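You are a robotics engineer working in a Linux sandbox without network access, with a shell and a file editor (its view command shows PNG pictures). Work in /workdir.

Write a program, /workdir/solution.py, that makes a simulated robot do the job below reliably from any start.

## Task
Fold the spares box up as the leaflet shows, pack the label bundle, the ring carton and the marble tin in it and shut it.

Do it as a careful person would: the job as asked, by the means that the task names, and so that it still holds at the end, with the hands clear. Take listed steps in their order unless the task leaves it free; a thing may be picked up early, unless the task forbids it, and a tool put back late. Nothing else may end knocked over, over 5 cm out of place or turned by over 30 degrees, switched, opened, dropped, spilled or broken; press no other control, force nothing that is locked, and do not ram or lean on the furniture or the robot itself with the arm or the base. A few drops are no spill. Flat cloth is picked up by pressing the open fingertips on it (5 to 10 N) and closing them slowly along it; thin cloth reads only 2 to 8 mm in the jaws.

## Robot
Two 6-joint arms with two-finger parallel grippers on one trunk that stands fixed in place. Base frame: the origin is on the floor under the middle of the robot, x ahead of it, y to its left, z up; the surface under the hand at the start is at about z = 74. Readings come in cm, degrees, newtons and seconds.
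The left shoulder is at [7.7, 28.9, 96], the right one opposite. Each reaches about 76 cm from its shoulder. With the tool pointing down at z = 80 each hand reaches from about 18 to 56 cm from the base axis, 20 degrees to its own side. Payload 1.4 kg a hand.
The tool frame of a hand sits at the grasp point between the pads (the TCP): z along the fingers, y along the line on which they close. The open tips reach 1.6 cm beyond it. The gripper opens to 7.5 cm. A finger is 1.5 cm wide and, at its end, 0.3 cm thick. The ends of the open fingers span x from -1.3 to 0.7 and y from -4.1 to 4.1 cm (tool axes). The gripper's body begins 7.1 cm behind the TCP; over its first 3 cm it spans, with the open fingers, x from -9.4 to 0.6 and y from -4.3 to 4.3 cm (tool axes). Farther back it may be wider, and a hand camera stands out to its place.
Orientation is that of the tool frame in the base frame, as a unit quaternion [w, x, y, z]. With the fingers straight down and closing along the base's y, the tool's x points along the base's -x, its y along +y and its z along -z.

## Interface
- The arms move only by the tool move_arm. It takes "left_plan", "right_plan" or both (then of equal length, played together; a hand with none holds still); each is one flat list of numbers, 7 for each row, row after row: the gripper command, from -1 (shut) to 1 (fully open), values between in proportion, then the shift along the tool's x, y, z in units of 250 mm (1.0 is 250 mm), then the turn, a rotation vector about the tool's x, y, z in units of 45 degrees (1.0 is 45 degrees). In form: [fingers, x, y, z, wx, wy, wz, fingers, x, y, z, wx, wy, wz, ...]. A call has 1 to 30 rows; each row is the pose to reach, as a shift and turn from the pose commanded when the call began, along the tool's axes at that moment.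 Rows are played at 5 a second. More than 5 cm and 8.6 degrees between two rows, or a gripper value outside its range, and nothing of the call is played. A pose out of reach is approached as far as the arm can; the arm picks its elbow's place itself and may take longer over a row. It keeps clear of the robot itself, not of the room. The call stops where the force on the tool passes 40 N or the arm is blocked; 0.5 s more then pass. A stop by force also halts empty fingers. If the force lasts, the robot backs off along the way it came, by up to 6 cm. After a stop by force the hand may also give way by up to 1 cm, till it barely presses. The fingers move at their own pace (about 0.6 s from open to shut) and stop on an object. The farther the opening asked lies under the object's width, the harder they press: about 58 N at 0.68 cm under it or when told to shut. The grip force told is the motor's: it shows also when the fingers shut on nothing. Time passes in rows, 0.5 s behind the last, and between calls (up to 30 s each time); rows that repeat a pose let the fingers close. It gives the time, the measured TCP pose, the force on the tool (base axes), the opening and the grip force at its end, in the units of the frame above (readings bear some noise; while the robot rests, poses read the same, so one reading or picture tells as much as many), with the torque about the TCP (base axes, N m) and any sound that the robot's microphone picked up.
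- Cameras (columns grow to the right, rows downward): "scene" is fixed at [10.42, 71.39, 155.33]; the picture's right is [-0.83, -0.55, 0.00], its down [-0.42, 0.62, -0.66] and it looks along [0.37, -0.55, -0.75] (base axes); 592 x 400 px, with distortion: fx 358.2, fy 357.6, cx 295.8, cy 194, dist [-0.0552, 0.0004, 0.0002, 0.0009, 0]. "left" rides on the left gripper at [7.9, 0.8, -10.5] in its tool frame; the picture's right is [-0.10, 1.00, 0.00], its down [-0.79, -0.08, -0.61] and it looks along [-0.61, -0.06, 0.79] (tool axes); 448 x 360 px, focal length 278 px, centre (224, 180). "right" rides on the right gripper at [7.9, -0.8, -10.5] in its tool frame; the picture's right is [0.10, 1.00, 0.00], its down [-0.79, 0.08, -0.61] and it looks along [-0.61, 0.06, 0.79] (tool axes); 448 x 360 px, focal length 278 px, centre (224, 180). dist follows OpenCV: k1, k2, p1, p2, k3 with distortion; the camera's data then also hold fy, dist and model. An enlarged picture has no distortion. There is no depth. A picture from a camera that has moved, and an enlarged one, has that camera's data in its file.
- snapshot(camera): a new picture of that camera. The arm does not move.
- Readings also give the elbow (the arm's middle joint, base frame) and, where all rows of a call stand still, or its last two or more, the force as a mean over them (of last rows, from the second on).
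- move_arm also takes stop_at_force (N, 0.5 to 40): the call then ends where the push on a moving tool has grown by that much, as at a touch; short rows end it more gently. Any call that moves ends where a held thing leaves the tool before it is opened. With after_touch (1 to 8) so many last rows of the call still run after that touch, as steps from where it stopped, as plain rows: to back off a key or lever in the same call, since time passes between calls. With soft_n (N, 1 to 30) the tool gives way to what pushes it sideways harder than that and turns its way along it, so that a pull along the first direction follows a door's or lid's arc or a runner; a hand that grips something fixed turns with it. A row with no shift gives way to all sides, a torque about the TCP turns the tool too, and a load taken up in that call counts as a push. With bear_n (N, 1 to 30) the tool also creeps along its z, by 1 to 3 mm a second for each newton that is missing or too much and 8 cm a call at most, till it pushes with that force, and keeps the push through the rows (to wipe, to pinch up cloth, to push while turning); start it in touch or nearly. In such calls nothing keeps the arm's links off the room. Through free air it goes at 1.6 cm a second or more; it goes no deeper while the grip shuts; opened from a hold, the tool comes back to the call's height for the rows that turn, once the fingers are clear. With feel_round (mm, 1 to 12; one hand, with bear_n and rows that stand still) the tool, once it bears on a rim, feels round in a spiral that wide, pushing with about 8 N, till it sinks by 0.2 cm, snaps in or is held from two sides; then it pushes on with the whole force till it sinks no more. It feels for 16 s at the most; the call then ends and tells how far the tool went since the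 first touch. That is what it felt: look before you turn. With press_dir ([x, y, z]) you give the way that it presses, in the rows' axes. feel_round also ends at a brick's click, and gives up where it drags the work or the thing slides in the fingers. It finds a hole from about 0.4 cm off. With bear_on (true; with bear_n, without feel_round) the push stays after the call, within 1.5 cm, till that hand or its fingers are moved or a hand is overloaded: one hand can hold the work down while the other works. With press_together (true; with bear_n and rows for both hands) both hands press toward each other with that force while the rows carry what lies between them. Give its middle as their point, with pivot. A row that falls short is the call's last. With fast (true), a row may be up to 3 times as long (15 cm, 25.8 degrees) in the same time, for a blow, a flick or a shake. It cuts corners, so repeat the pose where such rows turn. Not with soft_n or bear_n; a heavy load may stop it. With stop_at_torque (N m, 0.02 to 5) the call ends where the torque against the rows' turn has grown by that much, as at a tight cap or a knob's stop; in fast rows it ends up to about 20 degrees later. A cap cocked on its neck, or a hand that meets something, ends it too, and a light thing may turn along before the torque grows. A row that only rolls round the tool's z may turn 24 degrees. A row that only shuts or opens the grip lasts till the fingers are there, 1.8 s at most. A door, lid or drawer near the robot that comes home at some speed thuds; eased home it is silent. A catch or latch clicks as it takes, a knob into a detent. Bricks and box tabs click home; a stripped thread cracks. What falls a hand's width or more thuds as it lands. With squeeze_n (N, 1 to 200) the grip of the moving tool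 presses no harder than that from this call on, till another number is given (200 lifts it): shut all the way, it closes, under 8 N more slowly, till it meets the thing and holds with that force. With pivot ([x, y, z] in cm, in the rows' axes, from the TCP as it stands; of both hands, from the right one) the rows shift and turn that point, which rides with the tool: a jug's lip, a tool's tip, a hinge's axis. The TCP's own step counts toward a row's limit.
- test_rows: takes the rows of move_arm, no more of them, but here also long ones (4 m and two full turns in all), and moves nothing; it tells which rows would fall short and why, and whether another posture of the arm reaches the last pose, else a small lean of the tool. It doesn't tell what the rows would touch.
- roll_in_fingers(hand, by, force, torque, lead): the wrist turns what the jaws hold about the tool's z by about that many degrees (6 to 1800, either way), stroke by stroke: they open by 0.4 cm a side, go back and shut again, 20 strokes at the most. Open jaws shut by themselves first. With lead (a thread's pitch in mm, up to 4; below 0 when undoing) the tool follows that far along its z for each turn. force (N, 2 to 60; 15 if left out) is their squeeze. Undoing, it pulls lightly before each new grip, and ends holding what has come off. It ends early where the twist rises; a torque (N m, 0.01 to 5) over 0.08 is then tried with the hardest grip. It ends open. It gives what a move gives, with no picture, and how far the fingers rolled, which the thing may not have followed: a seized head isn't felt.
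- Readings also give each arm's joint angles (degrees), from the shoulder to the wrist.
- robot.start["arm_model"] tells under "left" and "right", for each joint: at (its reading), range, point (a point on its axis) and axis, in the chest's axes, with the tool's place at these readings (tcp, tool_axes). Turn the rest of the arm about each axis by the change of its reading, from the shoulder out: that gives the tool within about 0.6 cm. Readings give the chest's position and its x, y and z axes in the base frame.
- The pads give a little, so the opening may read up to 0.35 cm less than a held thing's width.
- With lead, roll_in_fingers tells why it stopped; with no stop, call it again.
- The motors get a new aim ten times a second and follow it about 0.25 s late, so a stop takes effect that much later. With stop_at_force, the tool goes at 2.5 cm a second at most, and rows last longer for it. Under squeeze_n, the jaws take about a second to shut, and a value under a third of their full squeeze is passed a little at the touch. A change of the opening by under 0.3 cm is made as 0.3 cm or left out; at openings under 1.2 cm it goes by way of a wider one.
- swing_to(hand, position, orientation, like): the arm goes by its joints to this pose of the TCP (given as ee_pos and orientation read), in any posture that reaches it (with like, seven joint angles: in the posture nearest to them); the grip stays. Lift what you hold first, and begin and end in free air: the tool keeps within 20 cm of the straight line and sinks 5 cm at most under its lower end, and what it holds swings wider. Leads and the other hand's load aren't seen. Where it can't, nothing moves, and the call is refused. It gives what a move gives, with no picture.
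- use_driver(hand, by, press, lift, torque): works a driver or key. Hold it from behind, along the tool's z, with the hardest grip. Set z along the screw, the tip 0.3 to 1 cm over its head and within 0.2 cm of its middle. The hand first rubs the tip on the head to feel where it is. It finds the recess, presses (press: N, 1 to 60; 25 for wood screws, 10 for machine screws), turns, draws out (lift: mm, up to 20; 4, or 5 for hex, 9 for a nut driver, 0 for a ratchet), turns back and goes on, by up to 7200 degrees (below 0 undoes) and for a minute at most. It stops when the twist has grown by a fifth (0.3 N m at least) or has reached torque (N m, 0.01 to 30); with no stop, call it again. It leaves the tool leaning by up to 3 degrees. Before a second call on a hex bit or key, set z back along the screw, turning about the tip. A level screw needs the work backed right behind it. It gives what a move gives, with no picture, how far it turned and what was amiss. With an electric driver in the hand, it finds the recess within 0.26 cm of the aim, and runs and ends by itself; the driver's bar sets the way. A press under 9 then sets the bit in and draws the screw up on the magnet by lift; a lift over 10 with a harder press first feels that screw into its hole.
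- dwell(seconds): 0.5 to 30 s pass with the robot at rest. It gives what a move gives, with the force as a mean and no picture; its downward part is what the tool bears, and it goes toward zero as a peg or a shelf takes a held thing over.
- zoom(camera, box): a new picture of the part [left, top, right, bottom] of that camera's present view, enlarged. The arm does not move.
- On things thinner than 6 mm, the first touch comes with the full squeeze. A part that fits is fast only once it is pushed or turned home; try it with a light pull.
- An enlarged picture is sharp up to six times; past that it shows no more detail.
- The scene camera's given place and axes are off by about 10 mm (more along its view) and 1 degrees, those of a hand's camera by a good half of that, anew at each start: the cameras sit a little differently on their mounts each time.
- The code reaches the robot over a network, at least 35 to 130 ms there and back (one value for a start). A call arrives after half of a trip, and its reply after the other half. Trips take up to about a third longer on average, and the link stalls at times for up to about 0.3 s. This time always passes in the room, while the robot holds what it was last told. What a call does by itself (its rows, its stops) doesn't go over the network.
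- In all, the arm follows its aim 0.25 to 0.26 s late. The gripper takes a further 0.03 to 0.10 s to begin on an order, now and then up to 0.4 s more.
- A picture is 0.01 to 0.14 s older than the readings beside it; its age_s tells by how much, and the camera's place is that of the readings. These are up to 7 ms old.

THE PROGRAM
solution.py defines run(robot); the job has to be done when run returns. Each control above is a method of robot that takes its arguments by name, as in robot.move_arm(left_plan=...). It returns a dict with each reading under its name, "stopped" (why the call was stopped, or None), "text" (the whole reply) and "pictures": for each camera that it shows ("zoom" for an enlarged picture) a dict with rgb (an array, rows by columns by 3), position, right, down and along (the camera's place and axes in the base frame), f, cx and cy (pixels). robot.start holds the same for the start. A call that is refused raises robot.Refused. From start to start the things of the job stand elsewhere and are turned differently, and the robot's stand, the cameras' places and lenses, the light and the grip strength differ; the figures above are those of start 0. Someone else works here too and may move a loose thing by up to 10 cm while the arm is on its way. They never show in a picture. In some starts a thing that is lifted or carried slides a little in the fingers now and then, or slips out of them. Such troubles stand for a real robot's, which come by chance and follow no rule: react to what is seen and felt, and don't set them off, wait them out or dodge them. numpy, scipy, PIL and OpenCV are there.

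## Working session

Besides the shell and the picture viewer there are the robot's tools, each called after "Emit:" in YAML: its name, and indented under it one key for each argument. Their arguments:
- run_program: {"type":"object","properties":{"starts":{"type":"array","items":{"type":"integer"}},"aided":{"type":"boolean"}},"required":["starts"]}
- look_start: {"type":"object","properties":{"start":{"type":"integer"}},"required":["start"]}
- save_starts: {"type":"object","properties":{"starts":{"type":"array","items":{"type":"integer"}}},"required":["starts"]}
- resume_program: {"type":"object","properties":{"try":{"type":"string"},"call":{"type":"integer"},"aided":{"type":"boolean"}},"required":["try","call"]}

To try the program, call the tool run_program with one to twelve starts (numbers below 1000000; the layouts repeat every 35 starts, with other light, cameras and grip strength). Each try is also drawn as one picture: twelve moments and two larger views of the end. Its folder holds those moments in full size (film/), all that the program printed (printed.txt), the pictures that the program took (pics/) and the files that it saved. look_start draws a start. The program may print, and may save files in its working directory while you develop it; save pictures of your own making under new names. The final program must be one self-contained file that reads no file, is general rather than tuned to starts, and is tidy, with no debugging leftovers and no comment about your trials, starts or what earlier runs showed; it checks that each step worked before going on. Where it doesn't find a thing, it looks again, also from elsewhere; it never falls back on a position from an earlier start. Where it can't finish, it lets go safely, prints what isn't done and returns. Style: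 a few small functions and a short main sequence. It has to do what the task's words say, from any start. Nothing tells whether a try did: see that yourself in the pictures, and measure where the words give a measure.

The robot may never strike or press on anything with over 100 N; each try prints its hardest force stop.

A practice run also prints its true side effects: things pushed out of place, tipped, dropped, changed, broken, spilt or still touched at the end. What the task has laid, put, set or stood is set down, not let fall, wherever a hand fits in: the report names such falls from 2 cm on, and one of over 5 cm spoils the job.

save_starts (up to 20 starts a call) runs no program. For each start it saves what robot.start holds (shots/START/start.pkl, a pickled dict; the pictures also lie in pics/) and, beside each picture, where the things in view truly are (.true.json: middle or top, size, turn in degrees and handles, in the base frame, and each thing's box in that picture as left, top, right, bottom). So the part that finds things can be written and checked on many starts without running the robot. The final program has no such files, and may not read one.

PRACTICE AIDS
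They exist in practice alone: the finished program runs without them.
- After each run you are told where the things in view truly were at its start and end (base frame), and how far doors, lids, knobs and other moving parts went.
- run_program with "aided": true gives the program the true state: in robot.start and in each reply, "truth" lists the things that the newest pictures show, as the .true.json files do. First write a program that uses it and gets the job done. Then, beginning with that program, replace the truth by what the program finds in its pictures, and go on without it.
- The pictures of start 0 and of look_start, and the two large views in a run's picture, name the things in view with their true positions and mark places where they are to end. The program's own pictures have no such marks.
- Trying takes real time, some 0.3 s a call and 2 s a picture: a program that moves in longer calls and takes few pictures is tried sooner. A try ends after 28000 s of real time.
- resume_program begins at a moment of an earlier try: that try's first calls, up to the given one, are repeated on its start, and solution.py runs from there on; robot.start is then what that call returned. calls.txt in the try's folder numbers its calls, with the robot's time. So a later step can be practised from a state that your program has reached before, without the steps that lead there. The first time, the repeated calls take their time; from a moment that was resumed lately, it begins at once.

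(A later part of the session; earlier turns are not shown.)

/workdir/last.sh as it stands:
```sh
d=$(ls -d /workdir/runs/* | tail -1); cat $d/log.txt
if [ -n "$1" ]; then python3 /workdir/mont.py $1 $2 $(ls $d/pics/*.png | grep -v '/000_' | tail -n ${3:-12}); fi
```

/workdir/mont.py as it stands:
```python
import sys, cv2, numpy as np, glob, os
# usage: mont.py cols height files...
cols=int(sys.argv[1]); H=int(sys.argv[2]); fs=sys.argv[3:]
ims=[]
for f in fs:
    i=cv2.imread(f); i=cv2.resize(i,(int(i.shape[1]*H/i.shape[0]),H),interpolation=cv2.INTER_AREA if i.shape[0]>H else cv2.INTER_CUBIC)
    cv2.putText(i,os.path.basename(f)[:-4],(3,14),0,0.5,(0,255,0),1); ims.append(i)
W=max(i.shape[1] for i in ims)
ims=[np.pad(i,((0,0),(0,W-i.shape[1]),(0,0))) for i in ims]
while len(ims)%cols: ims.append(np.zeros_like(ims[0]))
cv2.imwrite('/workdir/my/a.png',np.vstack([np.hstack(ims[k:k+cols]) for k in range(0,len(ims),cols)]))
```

```bash
cd /workdir; ./last.sh 3 400 1 | tail -n +5; tail -1 $(ls -d runs/* | tail -1)/calls.txt
```

```text
113 pry r -2.5,-13.9,4.2 e-0.5,0.4,0.4 F-1,-12,1 w7.5 iw=14 wt=14 fw=6
114 pry r -2.0,-6.8,7.6 e0.0,6.1,1.6 F-0,-0,-1 w7.5 fw=-0 wt=26 iw=-0
115 pry r -2.1,-7.9,4.9 e-0.1,-0.2,-0.1 F-4,-5,-0 w7.5 
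116 pry r -2.3,-16.3,3.0 e-0.3,-0.2,-0.2 F4,4,-1 w7.5 
117 roll_fron r -1.9,-18.2,1.1 e0.1,-0.7,-0.4 F-3,-4,2 w1.4 iw=3 wt=31
118 roll_fron r -1.8,-15.0,4.5 e0.2,0.0,-0.1 F1,-2,-4 w1.4 iw=6 wt=43 fw=21
119 roll_fron r -1.8,-11.5,7.3 e0.2,0.4,0.1 F-3,-4,0 w1.4 fw=53
120 roll_fron r -1.9,-7.9,7.8 e0.1,0.1,-0.1 F-2,-4,0 w1.4 fw=78 lfe=86 rfe=87 rs=81
121 roll_fron r -2.0,-5.4,7.0 e0.0,-0.4,-0.2 F-2,-7,2 w1.4 iw=8 wt=48 fw=93 lfe=104 ls=79 rfe=108
122 roll_fron r -2.0,-5.4,6.4 e-0.0,0.7,1.1 F-3,-6,10 w5.4 iw=10 wt=53 lfe=105 ls=80
123 roll_fron r -2.0,-5.4,6.1 e-0.0,0.4,2.2 F-2,-5,20 w5.1 wt=51 fw=95 lfe=121 ls=78 rfe=130 rs=80
124 roll_fron r -2.1,-4.3,5.4 e-0.1,1.6,2.4 F-3,-3,21 w4.4 iw=6 wt=42 fw=111 ls=59 lfe=152 rfe=152 rs=59
125 roll_fron r -1.9,-3.9,4.2 e0.1,2.7,2.1 F-3,-0,22 w2.9 wt=37 iw=5 fw=127 ls=37 lfe=154 rfe=153 rs=37
126 roll_fron r -1.7,-4.1,4.3 e0.3,3.1,2.5 F-3,-1,7 w1.8 wt=43 fw=128 ls=30 lfe=144 rfe=144 rs=30
127 roll_fron r -1.6,-4.4,4.1 e0.4,3.1,2.4 F-1,5,12 w0.0 wt=41 iw=2 fw=130 lfe=146 rfe=146
128 roll_fron r -1.7,-5.5,4.0 e0.3,2.0,2.3 F-1,1,10 w2.5 wt=44
129 let_go l -2.6,13.7,9.4 e0.3,0.2,-0.1 F-3,-1,1 w0.0 r -1.8,-17.1,9.3 e0.1,-0.3,-0.1 F3,2,0 w2.5 [38.3,17.3 0] wt=27 fw=75 lfe=90 ls=51 rfe=90
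see  
 {'ls': 51, 'fw': 75, 'lbe': 82, 'wt': 27, 'rs': 29, 'lfe': 90, 'iw': 2, 'rbe': 85, 'rfe': 90}
CK front 130
131 289.6 s zoom
```

```bash
cd /workdir; ls; cat solution.py; wc -l parts/*.py dev.py mock.py plan.py; cat parts/1_geo.py parts/3_ctl.py
```

```text
__pycache__
build.sh
coll.py
core.py
dev.py
devlib.py
fitk.py
kin.py
last.sh
lay.py
mock.py
mont.py
my
parts
pics
plan.py
rect.py
rect2.py
runs
shots
solution.py
start0
t1.py
t10.py
t11.py
t12.py
t13.py
t14.py
t15.py
t16.py
t17.py
t2.py
t3.py
t4.py
t5.py
t6.py
t7.py
t8.py
t9.py
tmp
vis.py
import sys; sys.path.insert(0,'/workdir')
from dev import *
@guard
def run(robot):
    if MOCK: b=fresh(robot); mockup(b); D.verbose=False
    else: b=load(robot,'runs/056_start17/ck_ears.pkl',109); D.now=D.truth
    fold_front(b); cheat(b)
    state(); save(b,'front')
  133 parts/1_geo.py
  236 parts/2_vis.py
  136 parts/3_ctl.py
  138 parts/4_cal.py
  206 parts/5_fold.py
   96 dev.py
   54 mock.py
   64 plan.py
 1063 total
"""Fold the spares box as its leaflet shows, pack the three things in it and shut it.

Lengths are in cm, angles in degrees, forces in N. The box frame has its origin under the middle
of the box's floor, x across the box and y toward the lid.
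"""
from collections import namedtuple

import cv2
import numpy as np
from scipy.optimize import least_squares
from scipy.spatial.transform import Rotation

TABLE = 74.0
UP = np.array([0.0, 0.0, 1.0])


class Stuck(Exception):
    """A step of the job could not be done."""


# ---------------------------------------------------------------- frames

def turn(vector):
    """The rotation matrix of a rotation vector."""
    return Rotation.from_rotvec(np.radians(vector)).as_matrix()


def turned(matrix):
    """The rotation vector of a rotation matrix."""
    return np.degrees(Rotation.from_matrix(matrix).as_rotvec())


def heading(angle):
    return np.array([np.cos(np.radians(angle)), np.sin(np.radians(angle)), 0.0])


def bearing(vector):
    return np.degrees(np.arctan2(vector[1], vector[0]))


def wrap(angle):
    return (angle + 180) % 360 - 180


class Frame:
    """A rigid motion; call it to map points."""

    def __init__(self, R=np.eye(3), t=(0, 0, 0)):
        self.R, self.t = np.asarray(R, float), np.asarray(t, float)

    def __call__(self, *point):
        return np.asarray(point[0] if len(point) == 1 else point, float) @ self.R.T + self.t

    def __matmul__(self, other):
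        return Frame(self.R @ other.R, self(other.t))

    @property
    def inv(self):
        return Frame(self.R.T, -self.R.T @ self.t)

    @property
    def yaw(self):
        return bearing(self.R[:, 0])

    def toward(self, other, share):
        return Frame(self.R @ turn(share * turned(self.R.T @ other.R)), self.t + share * (other.t - self.t))


def on_table(x, y, yaw):
    return Frame(turn(yaw * UP), (x, y, TABLE))


def pointing(roll, lean=0.0, toward=0.0):
    """Fingers down with the tool's x along the bearing roll, their tips then swung toward a bearing."""
    return turn(lean * heading(toward - 90)) @ turn(roll * UP) @ np.diag([1.0, -1.0, -1.0])


# ---------------------------------------------------------------- the arms' geometry

SHOULDER = {"left": np.array([6.0, 30.0, 96.0]), "right": np.array([6.0, -30.0, 96.0])}
UPPER_ARM, FOREARM, WRIST, CRANK = 26.4, 25.22, 7.39, 13.76
HAND = np.array([4.43, 0.0, 16.63])
LOWEST = np.array([-140, -88, 22, -88, -88, -118])
HIGHEST = np.array([140, 118, 175, 88, 88, 118])
HAND_CORNERS = np.array([(x, s * y, z) for s in (-1, 1) for x, y, z in (
    (0.6, 4, 1.6), (0.6, 6.2, -4), (-9.2, 6.2, -4), (-9.2, 6.2, -7), (0.6, 6.2, -7), (9.5, 2, -10.5))])
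CHEST = (16.6, 88)


def joints_for(side, tool):
    """The joint angles that give a tool frame; a place out of reach gives a straight arm."""
    wrist = tool(-HAND) - SHOULDER[side]
    swing = bearing(wrist)
    out, along = heading(swing), tool.R[:, 2]
    pitch = np.arctan2(along @ out, along[2]) % (2 * np.pi)
    r, z = wrist @ out - 2.0 - WRIST * np.sin(pitch), wrist[2] - WRIST * np.cos(pitch)
    elbow = np.arccos(np.clip((r * r + z * z - UPPER_ARM ** 2 - FOREARM ** 2) / (2 * UPPER_ARM * FOREARM), -1, 1))
    lift = np.arctan2(r, z) - np.arctan2(FOREARM * np.sin(elbow), UPPER_ARM + FOREARM * np.cos(elbow))
    normal = out * np.cos(pitch) - UP * np.sin(pitch)
    roll = np.arctan2(np.cross(normal, tool.R[:, 0]) @ along, normal @ tool.R[:, 0])
    tilt = np.arcsin(np.clip(along @ heading(swing + 90), -1, 1))
    return np.degrees([0, lift, elbow, pitch - lift - elbow, tilt, roll]) + [swing, 0, CRANK, -CRANK, 0, 0]


def chain(side, joints):
    """The tool frame at these joint angles, each joint's axis and a point on it."""
    out, across = heading(joints[0]), heading(joints[0] + 90)
    pitch, (tilt, roll) = sum(joints[1:4]), np.radians(joints[4:])

    def way(angle):
        return out * np.sin(np.radians(angle)) + UP * np.cos(np.radians(angle))

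    links = [SHOULDER[side], 2.0 * out, UPPER_ARM * way(joints[1]), FOREARM * way(joints[1] + joints[2] - CRANK),
             WRIST * way(pitch), np.zeros(3)]
    points, normal = np.cumsum(links, axis=0), way(pitch + 90)
    z = way(pitch) * np.cos(tilt) + across * np.sin(tilt)
    x = normal * np.cos(roll) + np.cross(z, normal) * np.sin(roll)
    R = np.column_stack([x, np.cross(z, x), z])
    return Frame(R, points[-1] + R @ HAND), np.array([UP, across, across, across, -normal, z]), points


def leeway(side, tool):
    """How far the joints stay from their limits at this tool frame."""
    joints = joints_for(side, tool)
    return min(np.min(joints - LOWEST), np.min(HIGHEST - joints))


def clear_of_chest(tool):
    """The tool frame, moved forward as far as the robot needs to keep the hand off its chest."""
    corners = tool(HAND_CORNERS)
    return Frame(t=(np.max(CHEST[0] - corners[corners[:, 2] < CHEST[1], 0], initial=0), 0, 0)) @ tool


# ---------------------------------------------------------------- moving the arms

OPEN = 7.5
TIP = 1.6
STIFFNESS = np.array([80.0, 80.0, 80.0, 12.0, 10.0, 10.0])
FLAW_SPREAD = np.array([2, 2, 2, 3.5, 3, 3] + [0.7] * 3 + [0.6] * 3 + [1.2, 1.2, 0.5, 0.4])
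Way = namedtuple("Way", "tool width push step")


def way(point, R, width=OPEN, finger=0, push=(0, 0, 0), step=2.5):
    """A waypoint with a fingertip (finger -1 or 1 along the tool's y; 0 for their middle) at a point.

    There the hand is to push with the given force; it gets there in rows of step cm.
    """
    return Way(Frame(R, point - R @ (0, finger * width / 2, TIP)), width, np.asarray(push, float), step)


def pose_in(reply, side):
    w, x, y, z = reply[side + "_orientation"]
    return Frame(Rotation.from_quat([x, y, z, w]).as_matrix(), reply[side + "_ee_pos"])


def outreach(joints):
    return (UPPER_ARM * np.sin(np.radians(joints[1])) + FOREARM * np.sin(np.radians(joints[1] + joints[2] - CRANK))) / 40


def bent(joints, flaws):
    """How far the true joint angles lie from their readings."""
    return flaws[:6] + np.eye(6)[1] * (0.9 + flaws[15]) * outreach(joints)


def true_tool(side, joints, flaws):
    return Frame(t=flaws[12:15]) @ chain(side, joints + bent(joints, flaws))[0]


class Arm:
    """One arm: its readings, its commanded pose and the flaws that set the true hand apart from the readings.

    The flaws are six joint offsets, the camera's shift and turn on its mount, the arm's shift and its sag.
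    """

    def __init__(self, side, start):
        self.side, self.flaws, self.slack = side, np.zeros(len(FLAW_SPREAD)), np.zeros(6)
        self.mount = pose_in(start, side).inv @ stated_camera(start["pictures"][side])
        self.read(start)
        self.restart()

    def read(self, reply):
        self.joints = joints_for(self.side, pose_in(reply, self.side))
        self.width, self.force = reply[self.side + "_gripper_width"], np.array(reply[self.side + "_force"])

    def restart(self):
        """Take the present pose as the commanded one."""
        self.command = chain(self.side, self.joints)[0]
        self.goal = Way(self.tool, self.width, np.zeros(3), 1.0)

    @property
    def tool(self):
        return true_tool(self.side, self.joints, self.flaws)

    @property
    def camera(self):
        return self.tool @ nudged(self.mount, self.flaws[6:12])

    def tip(self, finger=0):
        return self.tool(0, finger * self.width / 2, TIP)

    def counts(self, route):
        """The number of rows for each leg of a route."""
        legs = [(start.tool.inv @ goal.tool, goal.step) for start, goal in zip([self.goal, *route], route)]
        return [int(max(np.linalg.norm(leg.t), np.linalg.norm(turned(leg.R)) / 2.7) / step) + 1 for leg, step in legs]

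    def rows(self, route, counts):
        """Commanded poses that lead along the route, with the joints' friction and give allowed for."""
        rows, reached = [(self.command, self.goal.width)], self.joints
        for goal, count in zip(route, counts):
            start, self.goal = self.goal, goal
            for share in np.arange(1, count + 1) / count:
                joints = joints_for(self.side, Frame(t=-self.flaws[12:15]) @ start.tool.toward(goal.tool, share))
                joints -= bent(joints, self.flaws)
                self.slack, reached = np.clip(self.slack + (joints - reached) / 0.2, -1, 1), joints
                tool, axes, points = chain(self.side, joints)
                torques = np.cross(axes, tool(0, 0, TIP) - points) @ (start.push + share * (goal.push - start.push)) / 100
                friction = np.array([0.25, 0.3 + 1.1 * outreach(joints), 0.75, 0.8, 0.8, 0.9])
                aim = joints + self.slack * friction + np.degrees(torques / STIFFNESS)
                aim, last = clear_of_chest(chain(self.side, np.clip(aim, LOWEST + 1, HIGHEST - 1))[0]), rows[-1][0]
                parts = int(max(np.linalg.norm(aim.t - last.t) / 4.9, np.linalg.norm(turned(last.R.T @ aim.R)) / 8.5)) + 1
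                rows += [(last.toward(aim, k / parts), start.width + share * (goal.width - start.width))
                         for k in range(1, parts + 1)]
        return rows[1:]

    def plan(self, rows):
        numbers = []
        for pose, width in rows:
            step = self.command.inv @ pose
            numbers += [np.clip(2 * width / OPEN - 1, -1, 1), *step.t / 25, *turned(step.R) / 45]
        self.command = rows[-1][0]
        return [float(number) for number in numbers]


class Bench:
    """The robot, with what is known of the box: its place and its hinge angles."""

    def __init__(self, robot):
        self.robot, self.box, self.angles = robot, None, {}
        self.left, self.right = Arm("left", robot.start), Arm("right", robot.start)

    def take(self, reply):
        for arm in (self.left, self.right):
            arm.read(reply)
        return reply

    def move(self, arm, *route, **options):
        self.move_both({arm: route}, **options)

    def move_both(self, routes, in_step=False, **options):
        counts = {arm: arm.counts(route) for arm, route in routes.items()}
        rows = {arm: arm.rows(route, np.max(list(counts.values()), 0) if in_step else counts[arm])
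                for arm, route in routes.items()}
        count = max(map(len, rows.values()))
        for first in range(0, count, 30):
            plans = {arm.side + "_plan": arm.plan((own + own[-1:] * count)[first:min(first + 30, count)])
                     for arm, own in rows.items()}
            reply = self.take(self.robot.move_arm(**plans, **options))
            if reply["stopped"] or "short by" in reply["text"]:
                for arm in routes:
                    arm.restart()
                raise Stuck(reply["stopped"] or "a pose was out of reach")

    def wait(self, seconds):
        return self.take(self.robot.dwell(seconds=seconds))

    def picture(self, camera):
        return self.robot.snapshot(camera=camera)["pictures"][camera]
```

```bash
cd /workdir; cat parts/5_fold.py; cat dev.py
```

```text
# ---------------------------------------------------------------- folding

def hinge_frame(bench, name, along):
    """A frame on the table under a flat panel's hinge: x away from the panel, y along the hinge."""
    panel = PANELS[name]
    axis = np.array([*panel.axis, 0.0])
    return bench.box @ Frame(np.column_stack([np.cross(axis, UP), axis, UP]), (*panel.hinge, 0) + along * axis)


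def aside(bench, arm, goal):
    """A waypoint like goal, but on the arm's own side of the box, out of the other hand's way."""
    x, y, z = goal.tool.t
    y = max(y, bench.box.t[1] + 14) if arm.side == "left" else min(y, bench.box.t[1] - 17)
    return Way(Frame(goal.tool.R, (np.clip(x, 30, 44), y, max(z, TABLE + 11))), goal.width, np.zeros(3), 3)


def come_in(bench, arm, *route, **options):
    bench.move(arm, aside(bench, arm, route[0]), *route, **options)


def let_go(bench, *arms, height=7.5):
    """Ease the hands' push, take them straight up to a height over the table, and then aside."""
    routes = {}
    for arm in arms:
        here, goal = arm.tool, arm.goal
        above = Way(Frame(t=max(0, TABLE + height - arm.tip()[2]) * UP) @ here, goal.width, np.zeros(3), 1.5)
        routes[arm] = [*[Way(here, goal.width, goal.push * share, 1) for share in (0.6, 0.3, 0)], above, aside(bench, arm, above)]
    bench.move_both(routes, in_step=True)


def hold_down(bench, arm, spot, roll, force, width=5.0, lean=0, toward=None, brace=(0, 0)):
    """Press the card to the table at a spot (box frame) with the fingertips, and stay so."""
    point, roll = bench.box(*spot, CARD), bench.box.yaw + roll
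    R = reaching(arm, point, roll, roll + 180 if toward is None else bench.box.yaw + toward, lean)
    come_in(bench, arm, way(point + 9 * UP, R, width), way(point + 2 * UP, R, width), way(point, R, width, push=-3 * UP, step=0.7),
            *[way(point, R, width, push=bench.box.R @ (*brace, -force) * share) for share in (0.5, 0.75, 1, 1)])


class Lever:
    """The rear finger of an open hand at work on a panel, placed by its distance from the hinge and its height."""

    def __init__(self, bench, arm, hinge, length, roll, effort, grip):
        self.bench, self.arm, self.hinge, self.length, self.effort, self.grip = bench, arm, hinge, length, effort, grip
        self.R, self.finger = hinge.R @ pointing(roll, 8), -np.sign(roll)

    def at(self, u, z, forward=0, up=0, step=1.0, width=OPEN):
        return way(self.hinge(u, 0, z), self.R, width, self.finger, self.hinge.R @ (forward, 0, up), step)

    def tip(self):
        return self.hinge.inv(self.arm.tip(self.finger))[::2]

    def move(self, *route):
        self.bench.move(self.arm, *route)

    def pry(self):
        """Lift the flat panel by the friction of the pad on its edge; gives the height to which it held."""
        at, length, grip, lift, angle = self.at, self.length, self.grip, 0.6 * self.effort, 0
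        self.move(at(-1.1 - length, 1.3), *[at(-1.1 - length, 0, 0, -3, 0.5)] * 2)
        floor, press = (self.tip()[1], -3) if self.tip()[1] > -0.5 else (-0.8, 0)
        self.move(at(0.2 - length, floor, 6, press, 0.5), *[at(0.2 - length, floor, max(grip, 10), press)] * 2)
        u, z = self.tip()
        shift = u + length

        def on_edge(angle):
            c, s, up = np.cos(np.radians(angle)), np.sin(np.radians(angle)), np.interp(angle, (0, 2, 12), (-1.5, 1, lift))
            return at(shift - length * c, z + length * s, grip * c + up * s, up * c - 0.7 * grip * s)

        for stage in np.split(42 * np.linspace(0, 1, 24) ** 1.3, (13, 19)):
            self.move(*map(on_edge, stage))
            u, rise = self.tip() - (0, z)
            if np.hypot(u - shift, rise) < length - 1.1:
                self.move(at(u - 1, 4.5))
                break
            angle = np.degrees(np.arcsin(np.clip(rise / length, 0, 0.9)))
            shift, lift = u + length * np.cos(np.radians(angle)), lift + np.clip(0.15 * (stage[-1] - angle), -1, 1)
        self.hinge = self.hinge @ Frame(t=(np.clip(shift - 0.3, -1.5, 1.5), 0, 0))
        self.move(at(-1.2 - length, 0.6 * self.tip()[1]))
        return length * np.sin(np.radians(angle))

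    def behind(self, angle, force, step=0.8):
        """The waypoint at which the finger, from behind the panel, holds it at this angle."""
        c, s, late = np.cos(np.radians(angle)), np.sin(np.radians(angle)), np.clip((angle - 45) / 40, 0, 1)
        edge = np.array([-self.length * c, max(self.length * s - 1.3, 0.1)])
        face = (self.length - 1.1) * np.array([-c, s]) + (-0.15 * s, CARD / 2 - 0.15 * c)
        along = np.interp(angle, (25, 60), (5, 0))
        return self.at(*(edge + late * (face - edge)), force * s + along * c, force * c - along * s / 2, step,
                       OPEN + late * (3 - OPEN))

    def angle(self):
        u, z = self.tip()
        return np.degrees(np.arctan2(z - CARD / 2, -u))

    def loosen(self):
        """Pry the flat panel up till its edge stays off the table."""
        come_in(self.bench, self.arm, self.at(2 - self.length, 8, step=2.5, width=3), self.at(1 - self.length, 3.5, step=2, width=5))
        for attempt in range(3):
            if self.pry() > 2.2:
                break
        return self

    def fold(self, end, seconds):
        """Fold the loosened panel to the angle end, hold it there, and let it spring back."""
        force, done = self.effort, 88
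        self.move(self.at(-0.9 - self.length, 0.1), *[self.behind(angle, force * min(1, angle / 60))
                                                     for angle in (6, 9, 12, 15, 19, 24, 30, 37, 45, 52, 60, 67, 74, 81, 88, 88)])
        for goal in (*np.linspace(done, end, 3)[1:], end):
            force += np.clip(0.2 * (done - self.angle()), -2, 2)
            self.move(*[self.behind(angle, force) for angle in (*np.linspace(done, goal, 4)[1:], goal)])
            done = goal
        self.bench.wait(seconds)
        self.move(*[self.behind(end * (0.55 + 0.45 * share), 0.5 * force * share, 1.2) for share in np.linspace(1, 0, 6)])


def fold_side(bench, s, end, seconds):
    if s < 0:
        hold_down(bench, bench.left, (6, 0), 260, 18, 0, 28, 255, (-5, 0))
        Lever(bench, bench.right, hinge_frame(bench, ("side", s), -4.5), 5.3, -90, 5.3, 10.5).loosen().fold(end, seconds)
    else:
        hold_down(bench, bench.right, (-4.5, 1), 275, 18, 0, 30, 50, (3, 0))
        Lever(bench, bench.left, hinge_frame(bench, ("side", s), -3), 5.3, 90, 5.3, 10.5).loosen().fold(end, seconds)
    let_go(bench, bench.left, bench.right)


def ear_ways(s, e, angle):
    """The directions (box frame) along an ear at this angle, and in which it swings on."""
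    c, n = np.cos(np.radians(angle)), np.sin(np.radians(angle))
    return np.array([-s * n, e * c, 0]), np.array([-s * c, -e * n, 0])


def fold_back_ear(bench, s, end):
    """Sweep a back ear round with the outer fingertip, pushing low so that its side stays upright."""
    def at(angle, rise=0.0, gap=0.0, step=0.8):
        along, ahead = ear_ways(s, 1, angle)
        lean, z, width = (np.interp(angle, (0, 50, 120), values) for values in ((3, 6, 20), (1.3, 1.4, 1.8), (5.5, 3.5, 3)))
        R = pointing(268, lean, bearing(ahead))
        point = (s * 10.15, 7.57, z + rise) + 4.3 * along - (CARD / 2 + gap) * ahead - R @ (0.6, -0.25 * s * (angle > 90), 0)
        return way(bench.box(point), bench.box.R @ R, width, -s, 1.5 * bench.box.R @ ahead * (gap == 0), step)

    swing_ear(bench, bench.left, at, end)


FINGER = np.array([(x, y, -h) for h, back, thick in ((0, -0.7, 0.25), (1.5, -2.3, 0.5)) for x in (0.6, back) for y in (0, thick)])


def fold_front_ear(bench, s, end):
    """Sweep a front ear round with the inner finger and pinch it toward its side, which the back ear props up."""
    R = reaching(bench.right, bench.box(s * 9, -4, 4), bench.box.yaw + 270, bench.box.yaw + (65 if s > 0 else 90), 10, 15)
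    offsets = FINGER * (1, s, 1) @ R.T @ bench.box.R

    def at(angle, rise=0.0, gap=0.0, step=0.8):
        along, ahead = ear_ways(s, -1, angle)
        reach = np.interp(angle, (0, 90, 140), (5.0, 4.2, 4.2))
        point = (s * 10.15, -7.57, 3.5 + 0.7 * rise) + reach * along - (np.max(offsets @ ahead) + CARD / 2 + gap) * ahead
        width = np.clip(10.15 - s * point[0] + np.interp(angle, (80, 125), (2.2, CARD / 2)), 2.0, OPEN)
        return way(bench.box(point), R, width, s, 2 * bench.box.R @ ahead * (gap == 0 and angle < 110), step)

    swing_ear(bench, bench.right, at, end)


def swing_ear(bench, arm, at, end):
    """Take an ear well past square, as it springs back, along the waypoints that at gives for its angles."""
    come_in(bench, arm, at(0, 6.5, 2, 2.5), at(0, gap=2, step=1.5), *map(at, range(0, 46, 15)))
    bench.move(arm, *map(at, (60, 75, 90, 90)))
    bench.move(arm, *map(at, np.linspace(102, end, 5)), at(end), at(end))
    bench.wait(1)
    bench.move(arm, *[at(angle, gap=0.1, step=1.2) for angle in np.linspace(end, 70, 5)], at(70, 6.5, 0.3, 1.5))


def roll_front(bench, hinge):
    """Raise the loosened front wall and roll it over the ears with the inner finger, the outer one backing it."""
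    arm = bench.right

    def at(u, z, lean, width=1.5, push=(0, 0), step=0.8):
        R = hinge.R @ turn((0, -lean, 0)) @ pointing(90, 12, -90)
        return way(hinge(u, 0, z), R, width, 1, hinge.R @ (push[0], 0, push[1]), step)

    def slope(angle):
        return np.array([-np.cos(np.radians(angle)), np.sin(np.radians(angle))])

    def raising(angle, force):
        return at(*8.3 * slope(angle), np.interp(angle, (40, 80), (40, 25)), push=force * slope(min(angle + 120, 200)))

    def rolling(angle, force, forward=0):
        fold = (0, 5.47) + 0.69 * slope(90 + min(angle, 90))
        u, z = fold + np.interp(angle, (60, 90), (3.5, 3.8)) * slope(90 + angle) - 0.2 * slope(180 + angle)
        lean, margin = np.interp(angle, (100, 170), (25, 0)), np.interp(angle, (60, 100), (1, 0.2))
        return at(u, z, lean, max(1.5, (u + margin) / np.cos(np.radians(lean))), force * slope(min(180 + angle, 270)) + (forward, 0))

    bench.move(arm, at(-13, 3, 40, step=2), at(-12, 1.8, 40), at(-9, 2, 40))
    for stage in ((17, 24, 31, 38), (45, 52, 59, 66), (73, 80, 87, 94), (101, 108, 115)):
        bench.move(arm, *[raising(angle, 3) for angle in stage])
    force = 4.5
    for stage in ((65, 72, 80), (87, 93, 100), (107, 113, 120), (130, 140, 150)):
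        bench.move(arm, *[rolling(angle, force, 2 * (angle < 120)) for angle in (*stage, stage[-1])])
        u, _, z = hinge.inv(arm.tip(1))
        force += np.clip(0.2 * (stage[-1] - np.degrees(np.arctan2(u - 0.6, z - 5.6))), -2, 4)
    bench.move(arm, *[rolling(angle, share * force) for angle, share in ((160, 0.6), (170, 0.2), (170, 0))])
    bench.move(arm, *[at(0.35, 1.7, 0, 0)] * 8, squeeze_n=25)
    bench.move(arm, *[at(1.6, 1.7, 0, 2.5)] * 3)


def fold_front(bench):
    hold_down(bench, bench.left, (-2.5, 0.5), 230, 18, 0, 25, 285, (0, -3))
    Lever(bench, bench.right, hinge_frame(bench, "front", 2), 11.2, 90, 3.4, 13).loosen()
    roll_front(bench, hinge_frame(bench, "front", 2))
    let_go(bench, bench.left, bench.right)
import sys,pickle,numpy as np,cv2,traceback,time
import core; from core import *
np.set_printoptions(precision=2,suppress=True,linewidth=200)
_log=open('log.txt','w')
def log(*a): print(*a,file=_log,flush=True)
def fm(v): return ','.join('%.1f'%x for x in v)
class D: truth={}; verbose=True; last=None; n0=0
def short(n): return ''.join(w[0] for w in n.split())+('d' if n=='lid' else '')
def tru(r):
    T={t['name'].replace('spares box ',''):t for t in r.get('truth',[])}
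    if T: D.now=T; D.truth.update(T)
def angs():
    x=D.now.get('spares box'); s=f"[{fm(x['centre'][:2])} {x['yaw']:g}{' T%g'%x['tilt'] if x['tilt'] else ''}] " if x else ''
    ch=[]
    for n,t in D.now.items():
        if 'now' in t and abs(t['now']-D.shown.get(n,0))>0.9: ch.append(short(n)+'=%.0f'%t['now']); D.shown[n]=t['now']
    if s==D.shown.get(0): s=''
    elif s: D.shown[0]=s
    return s+' '.join(ch)
D.shown={}; D.now={}
_take=Bench.take; _mb=Bench.move_both; _pic=Bench.picture; _wait=Bench.wait
def ideal(a):
    j=joints_for(a.side,a.goal.tool); return j-bent(j,a.flaws)
def take(b,r):
    tru(r); D.last=r; _take(b,r)
    for l in r['text'].split('\n'):
        if any(w in l.lower() for w in ('click','thud','sound','crack','heard')): log('SOUND',l[:150])
    if MOCK:
        for a in (b.left,b.right): a.joints=ideal(a)
    return r
def caller():
    f=sys._getframe(2)
    while f.f_code.co_name=='move': f=f.f_back
    return f.f_code.co_name[:9]
def mb(b,routes,**k):
    try: _mb(b,routes,**k)
    except Stuck as e: log('STUCK',str(e)[:200],[l[-110:] for l in D.last['text'].split('\n') if 'short' in l]); why(b,routes); raise
    if D.verbose and b.box is not None:
        log(D.n0+b.robot._n,caller(),*[f"{a.side[0]} {fm(b.box.inv(a.tip()))} e{fm(b.box.R.T@(a.tip()-a.goal.tool(0,0,TIP)))} F{','.join('%.0f'%v for v in b.box.R.T@a.force)} w{a.width:.1f}" for a in routes],angs())
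D.rows={}; _plan=Arm.plan
def plan(a,rows): D.rows[a.side]=rows; return _plan(a,rows)
Arm.plan=plan
def why(b,routes):
    import re,coll; m=re.search(r'\(row (\d+): the arm would meet',D.last['text'])
    if not m: return
    P={a.side:(D.rows[a.side][int(m.group(1))-1] if a in routes else D.rows[a.side][-1])[0] for a in (b.left,b.right)}
    log('model gap',coll.dist(*[coll.parts(h,P[h].t,P[h].R,7.5) for h in P]),*[h[0]+' '+fm(P[h].t)+' j'+fm(joints_for(h,P[h])) for h in P])
def pic(b,c):
    r=b.robot.snapshot(camera=c); tru(r); p=r['pictures'][c]
    D.pics.append(dict(cam=c,pic=p,camera=getattr(b,c).camera if c!='scene' else None,box=b.box,angles=dict(b.angles),truth=dict(D.now),n=D.n0+b.robot._n,hands={a.side:(a.tool,a.width) for a in (b.left,b.right)})); return p
def wait(b,s):
    r=_wait(b,s)
    if D.verbose: log('wait',angs())
    return r
D.pics=[]
Bench.take=take; Bench.move_both=mb; Bench.picture=pic; Bench.wait=wait
def see(b,tag='',c=(0,0,3),r=20):
    p=D.scene; Y=stated_camera(p).inv(b.box(*c)); u,v=pixels(p,Y); w=p['f']*r/Y[2]
    x=b.robot.zoom(camera='scene',box=[int(max(0,u-w)),int(max(0,v-w*.67)),int(min(592,u+w)),int(min(400,v+w*.67))]); tru(x)
    if not MOCK: D.pics.append(dict(cam='zoom',pic=x['pictures']['zoom'],box=b.box,angles=dict(b.angles),truth=dict(D.truth),n=D.n0+b.robot._n,hands={a.side:(a.tool,a.width) for a in (b.left,b.right)}))
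    log('see',tag,angs())
def state(tag=''): log(tag,{short(n):round(t['now']) for n,t in D.truth.items() if abs(t.get('now',0))>.9})
def save(b,tag):
    r=b.robot; b.robot=None; n=D.n0+r._n; pickle.dump((b,D.scene,n,D.truth),open(f'ck_{tag}.pkl','wb')); b.robot=r; log('CK',tag,n)
def load(robot,path,call=None):
    b,D.scene,n,D.truth=pickle.load(open('/workdir/'+path,'rb')); b.robot=robot; D.n0=(call or n)-robot._n-1; b.take(robot.start); return b
def fresh(robot):
    D.scene=robot.start['pictures']['scene']; tru(robot.start); return Bench(robot)
def truebox(b):
    t=D.truth['spares box']; return on_table(*t['centre'][:2],t['yaw'])
def guard(f):
    def run(robot):
        try: f(robot)
        except Exception: log(*[f'{f.name}:{f.lineno}' for f in traceback.extract_tb(sys.exc_info()[2])][1:],repr(sys.exc_info()[1])[:200])
        pickle.dump(D.pics,open('pics.pkl','wb'))
    return run
def mockup(b):
    import os
    b.box=on_table(float(os.environ.get('XC',37.5)),float(os.environ.get('YC',15)),0); park(b,b.left,b.right)
    if not os.environ.get('FF'): core.STIFFNESS[:]=1e9
MOCK=sys.argv[0].endswith('mock.py')

NAMES={'front wall':'front','wall top':'top','inner wall':'inner','back wall':'back','lid':'lid'}
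def tname(n):
    w=n.split(); sg=-1 if 'left' in w else 1
    if 'side' in w: return ('side',sg)
    if 'ear' in w: return ('ear',sg,-1 if 'front' in w else 1)
    if 'wing' in w: return ('wing',sg)
    if 'flap' in w: return 'flap'
    return NAMES.get(n)
def tangles(T=None): return {tname(n):t['now'] for n,t in (T or D.truth).items() if 'now' in t and tname(n)}
def cheat(b,tag=''):
    if MOCK: return
    see(b,tag)
    if not hasattr(b,'off'): b.off=b.box@truebox(b).inv; log('off',fm(b.box.t-truebox(b).t),b.box.yaw-truebox(b).yaw)
    b.box=b.off@truebox(b); b.angles=tangles()
```

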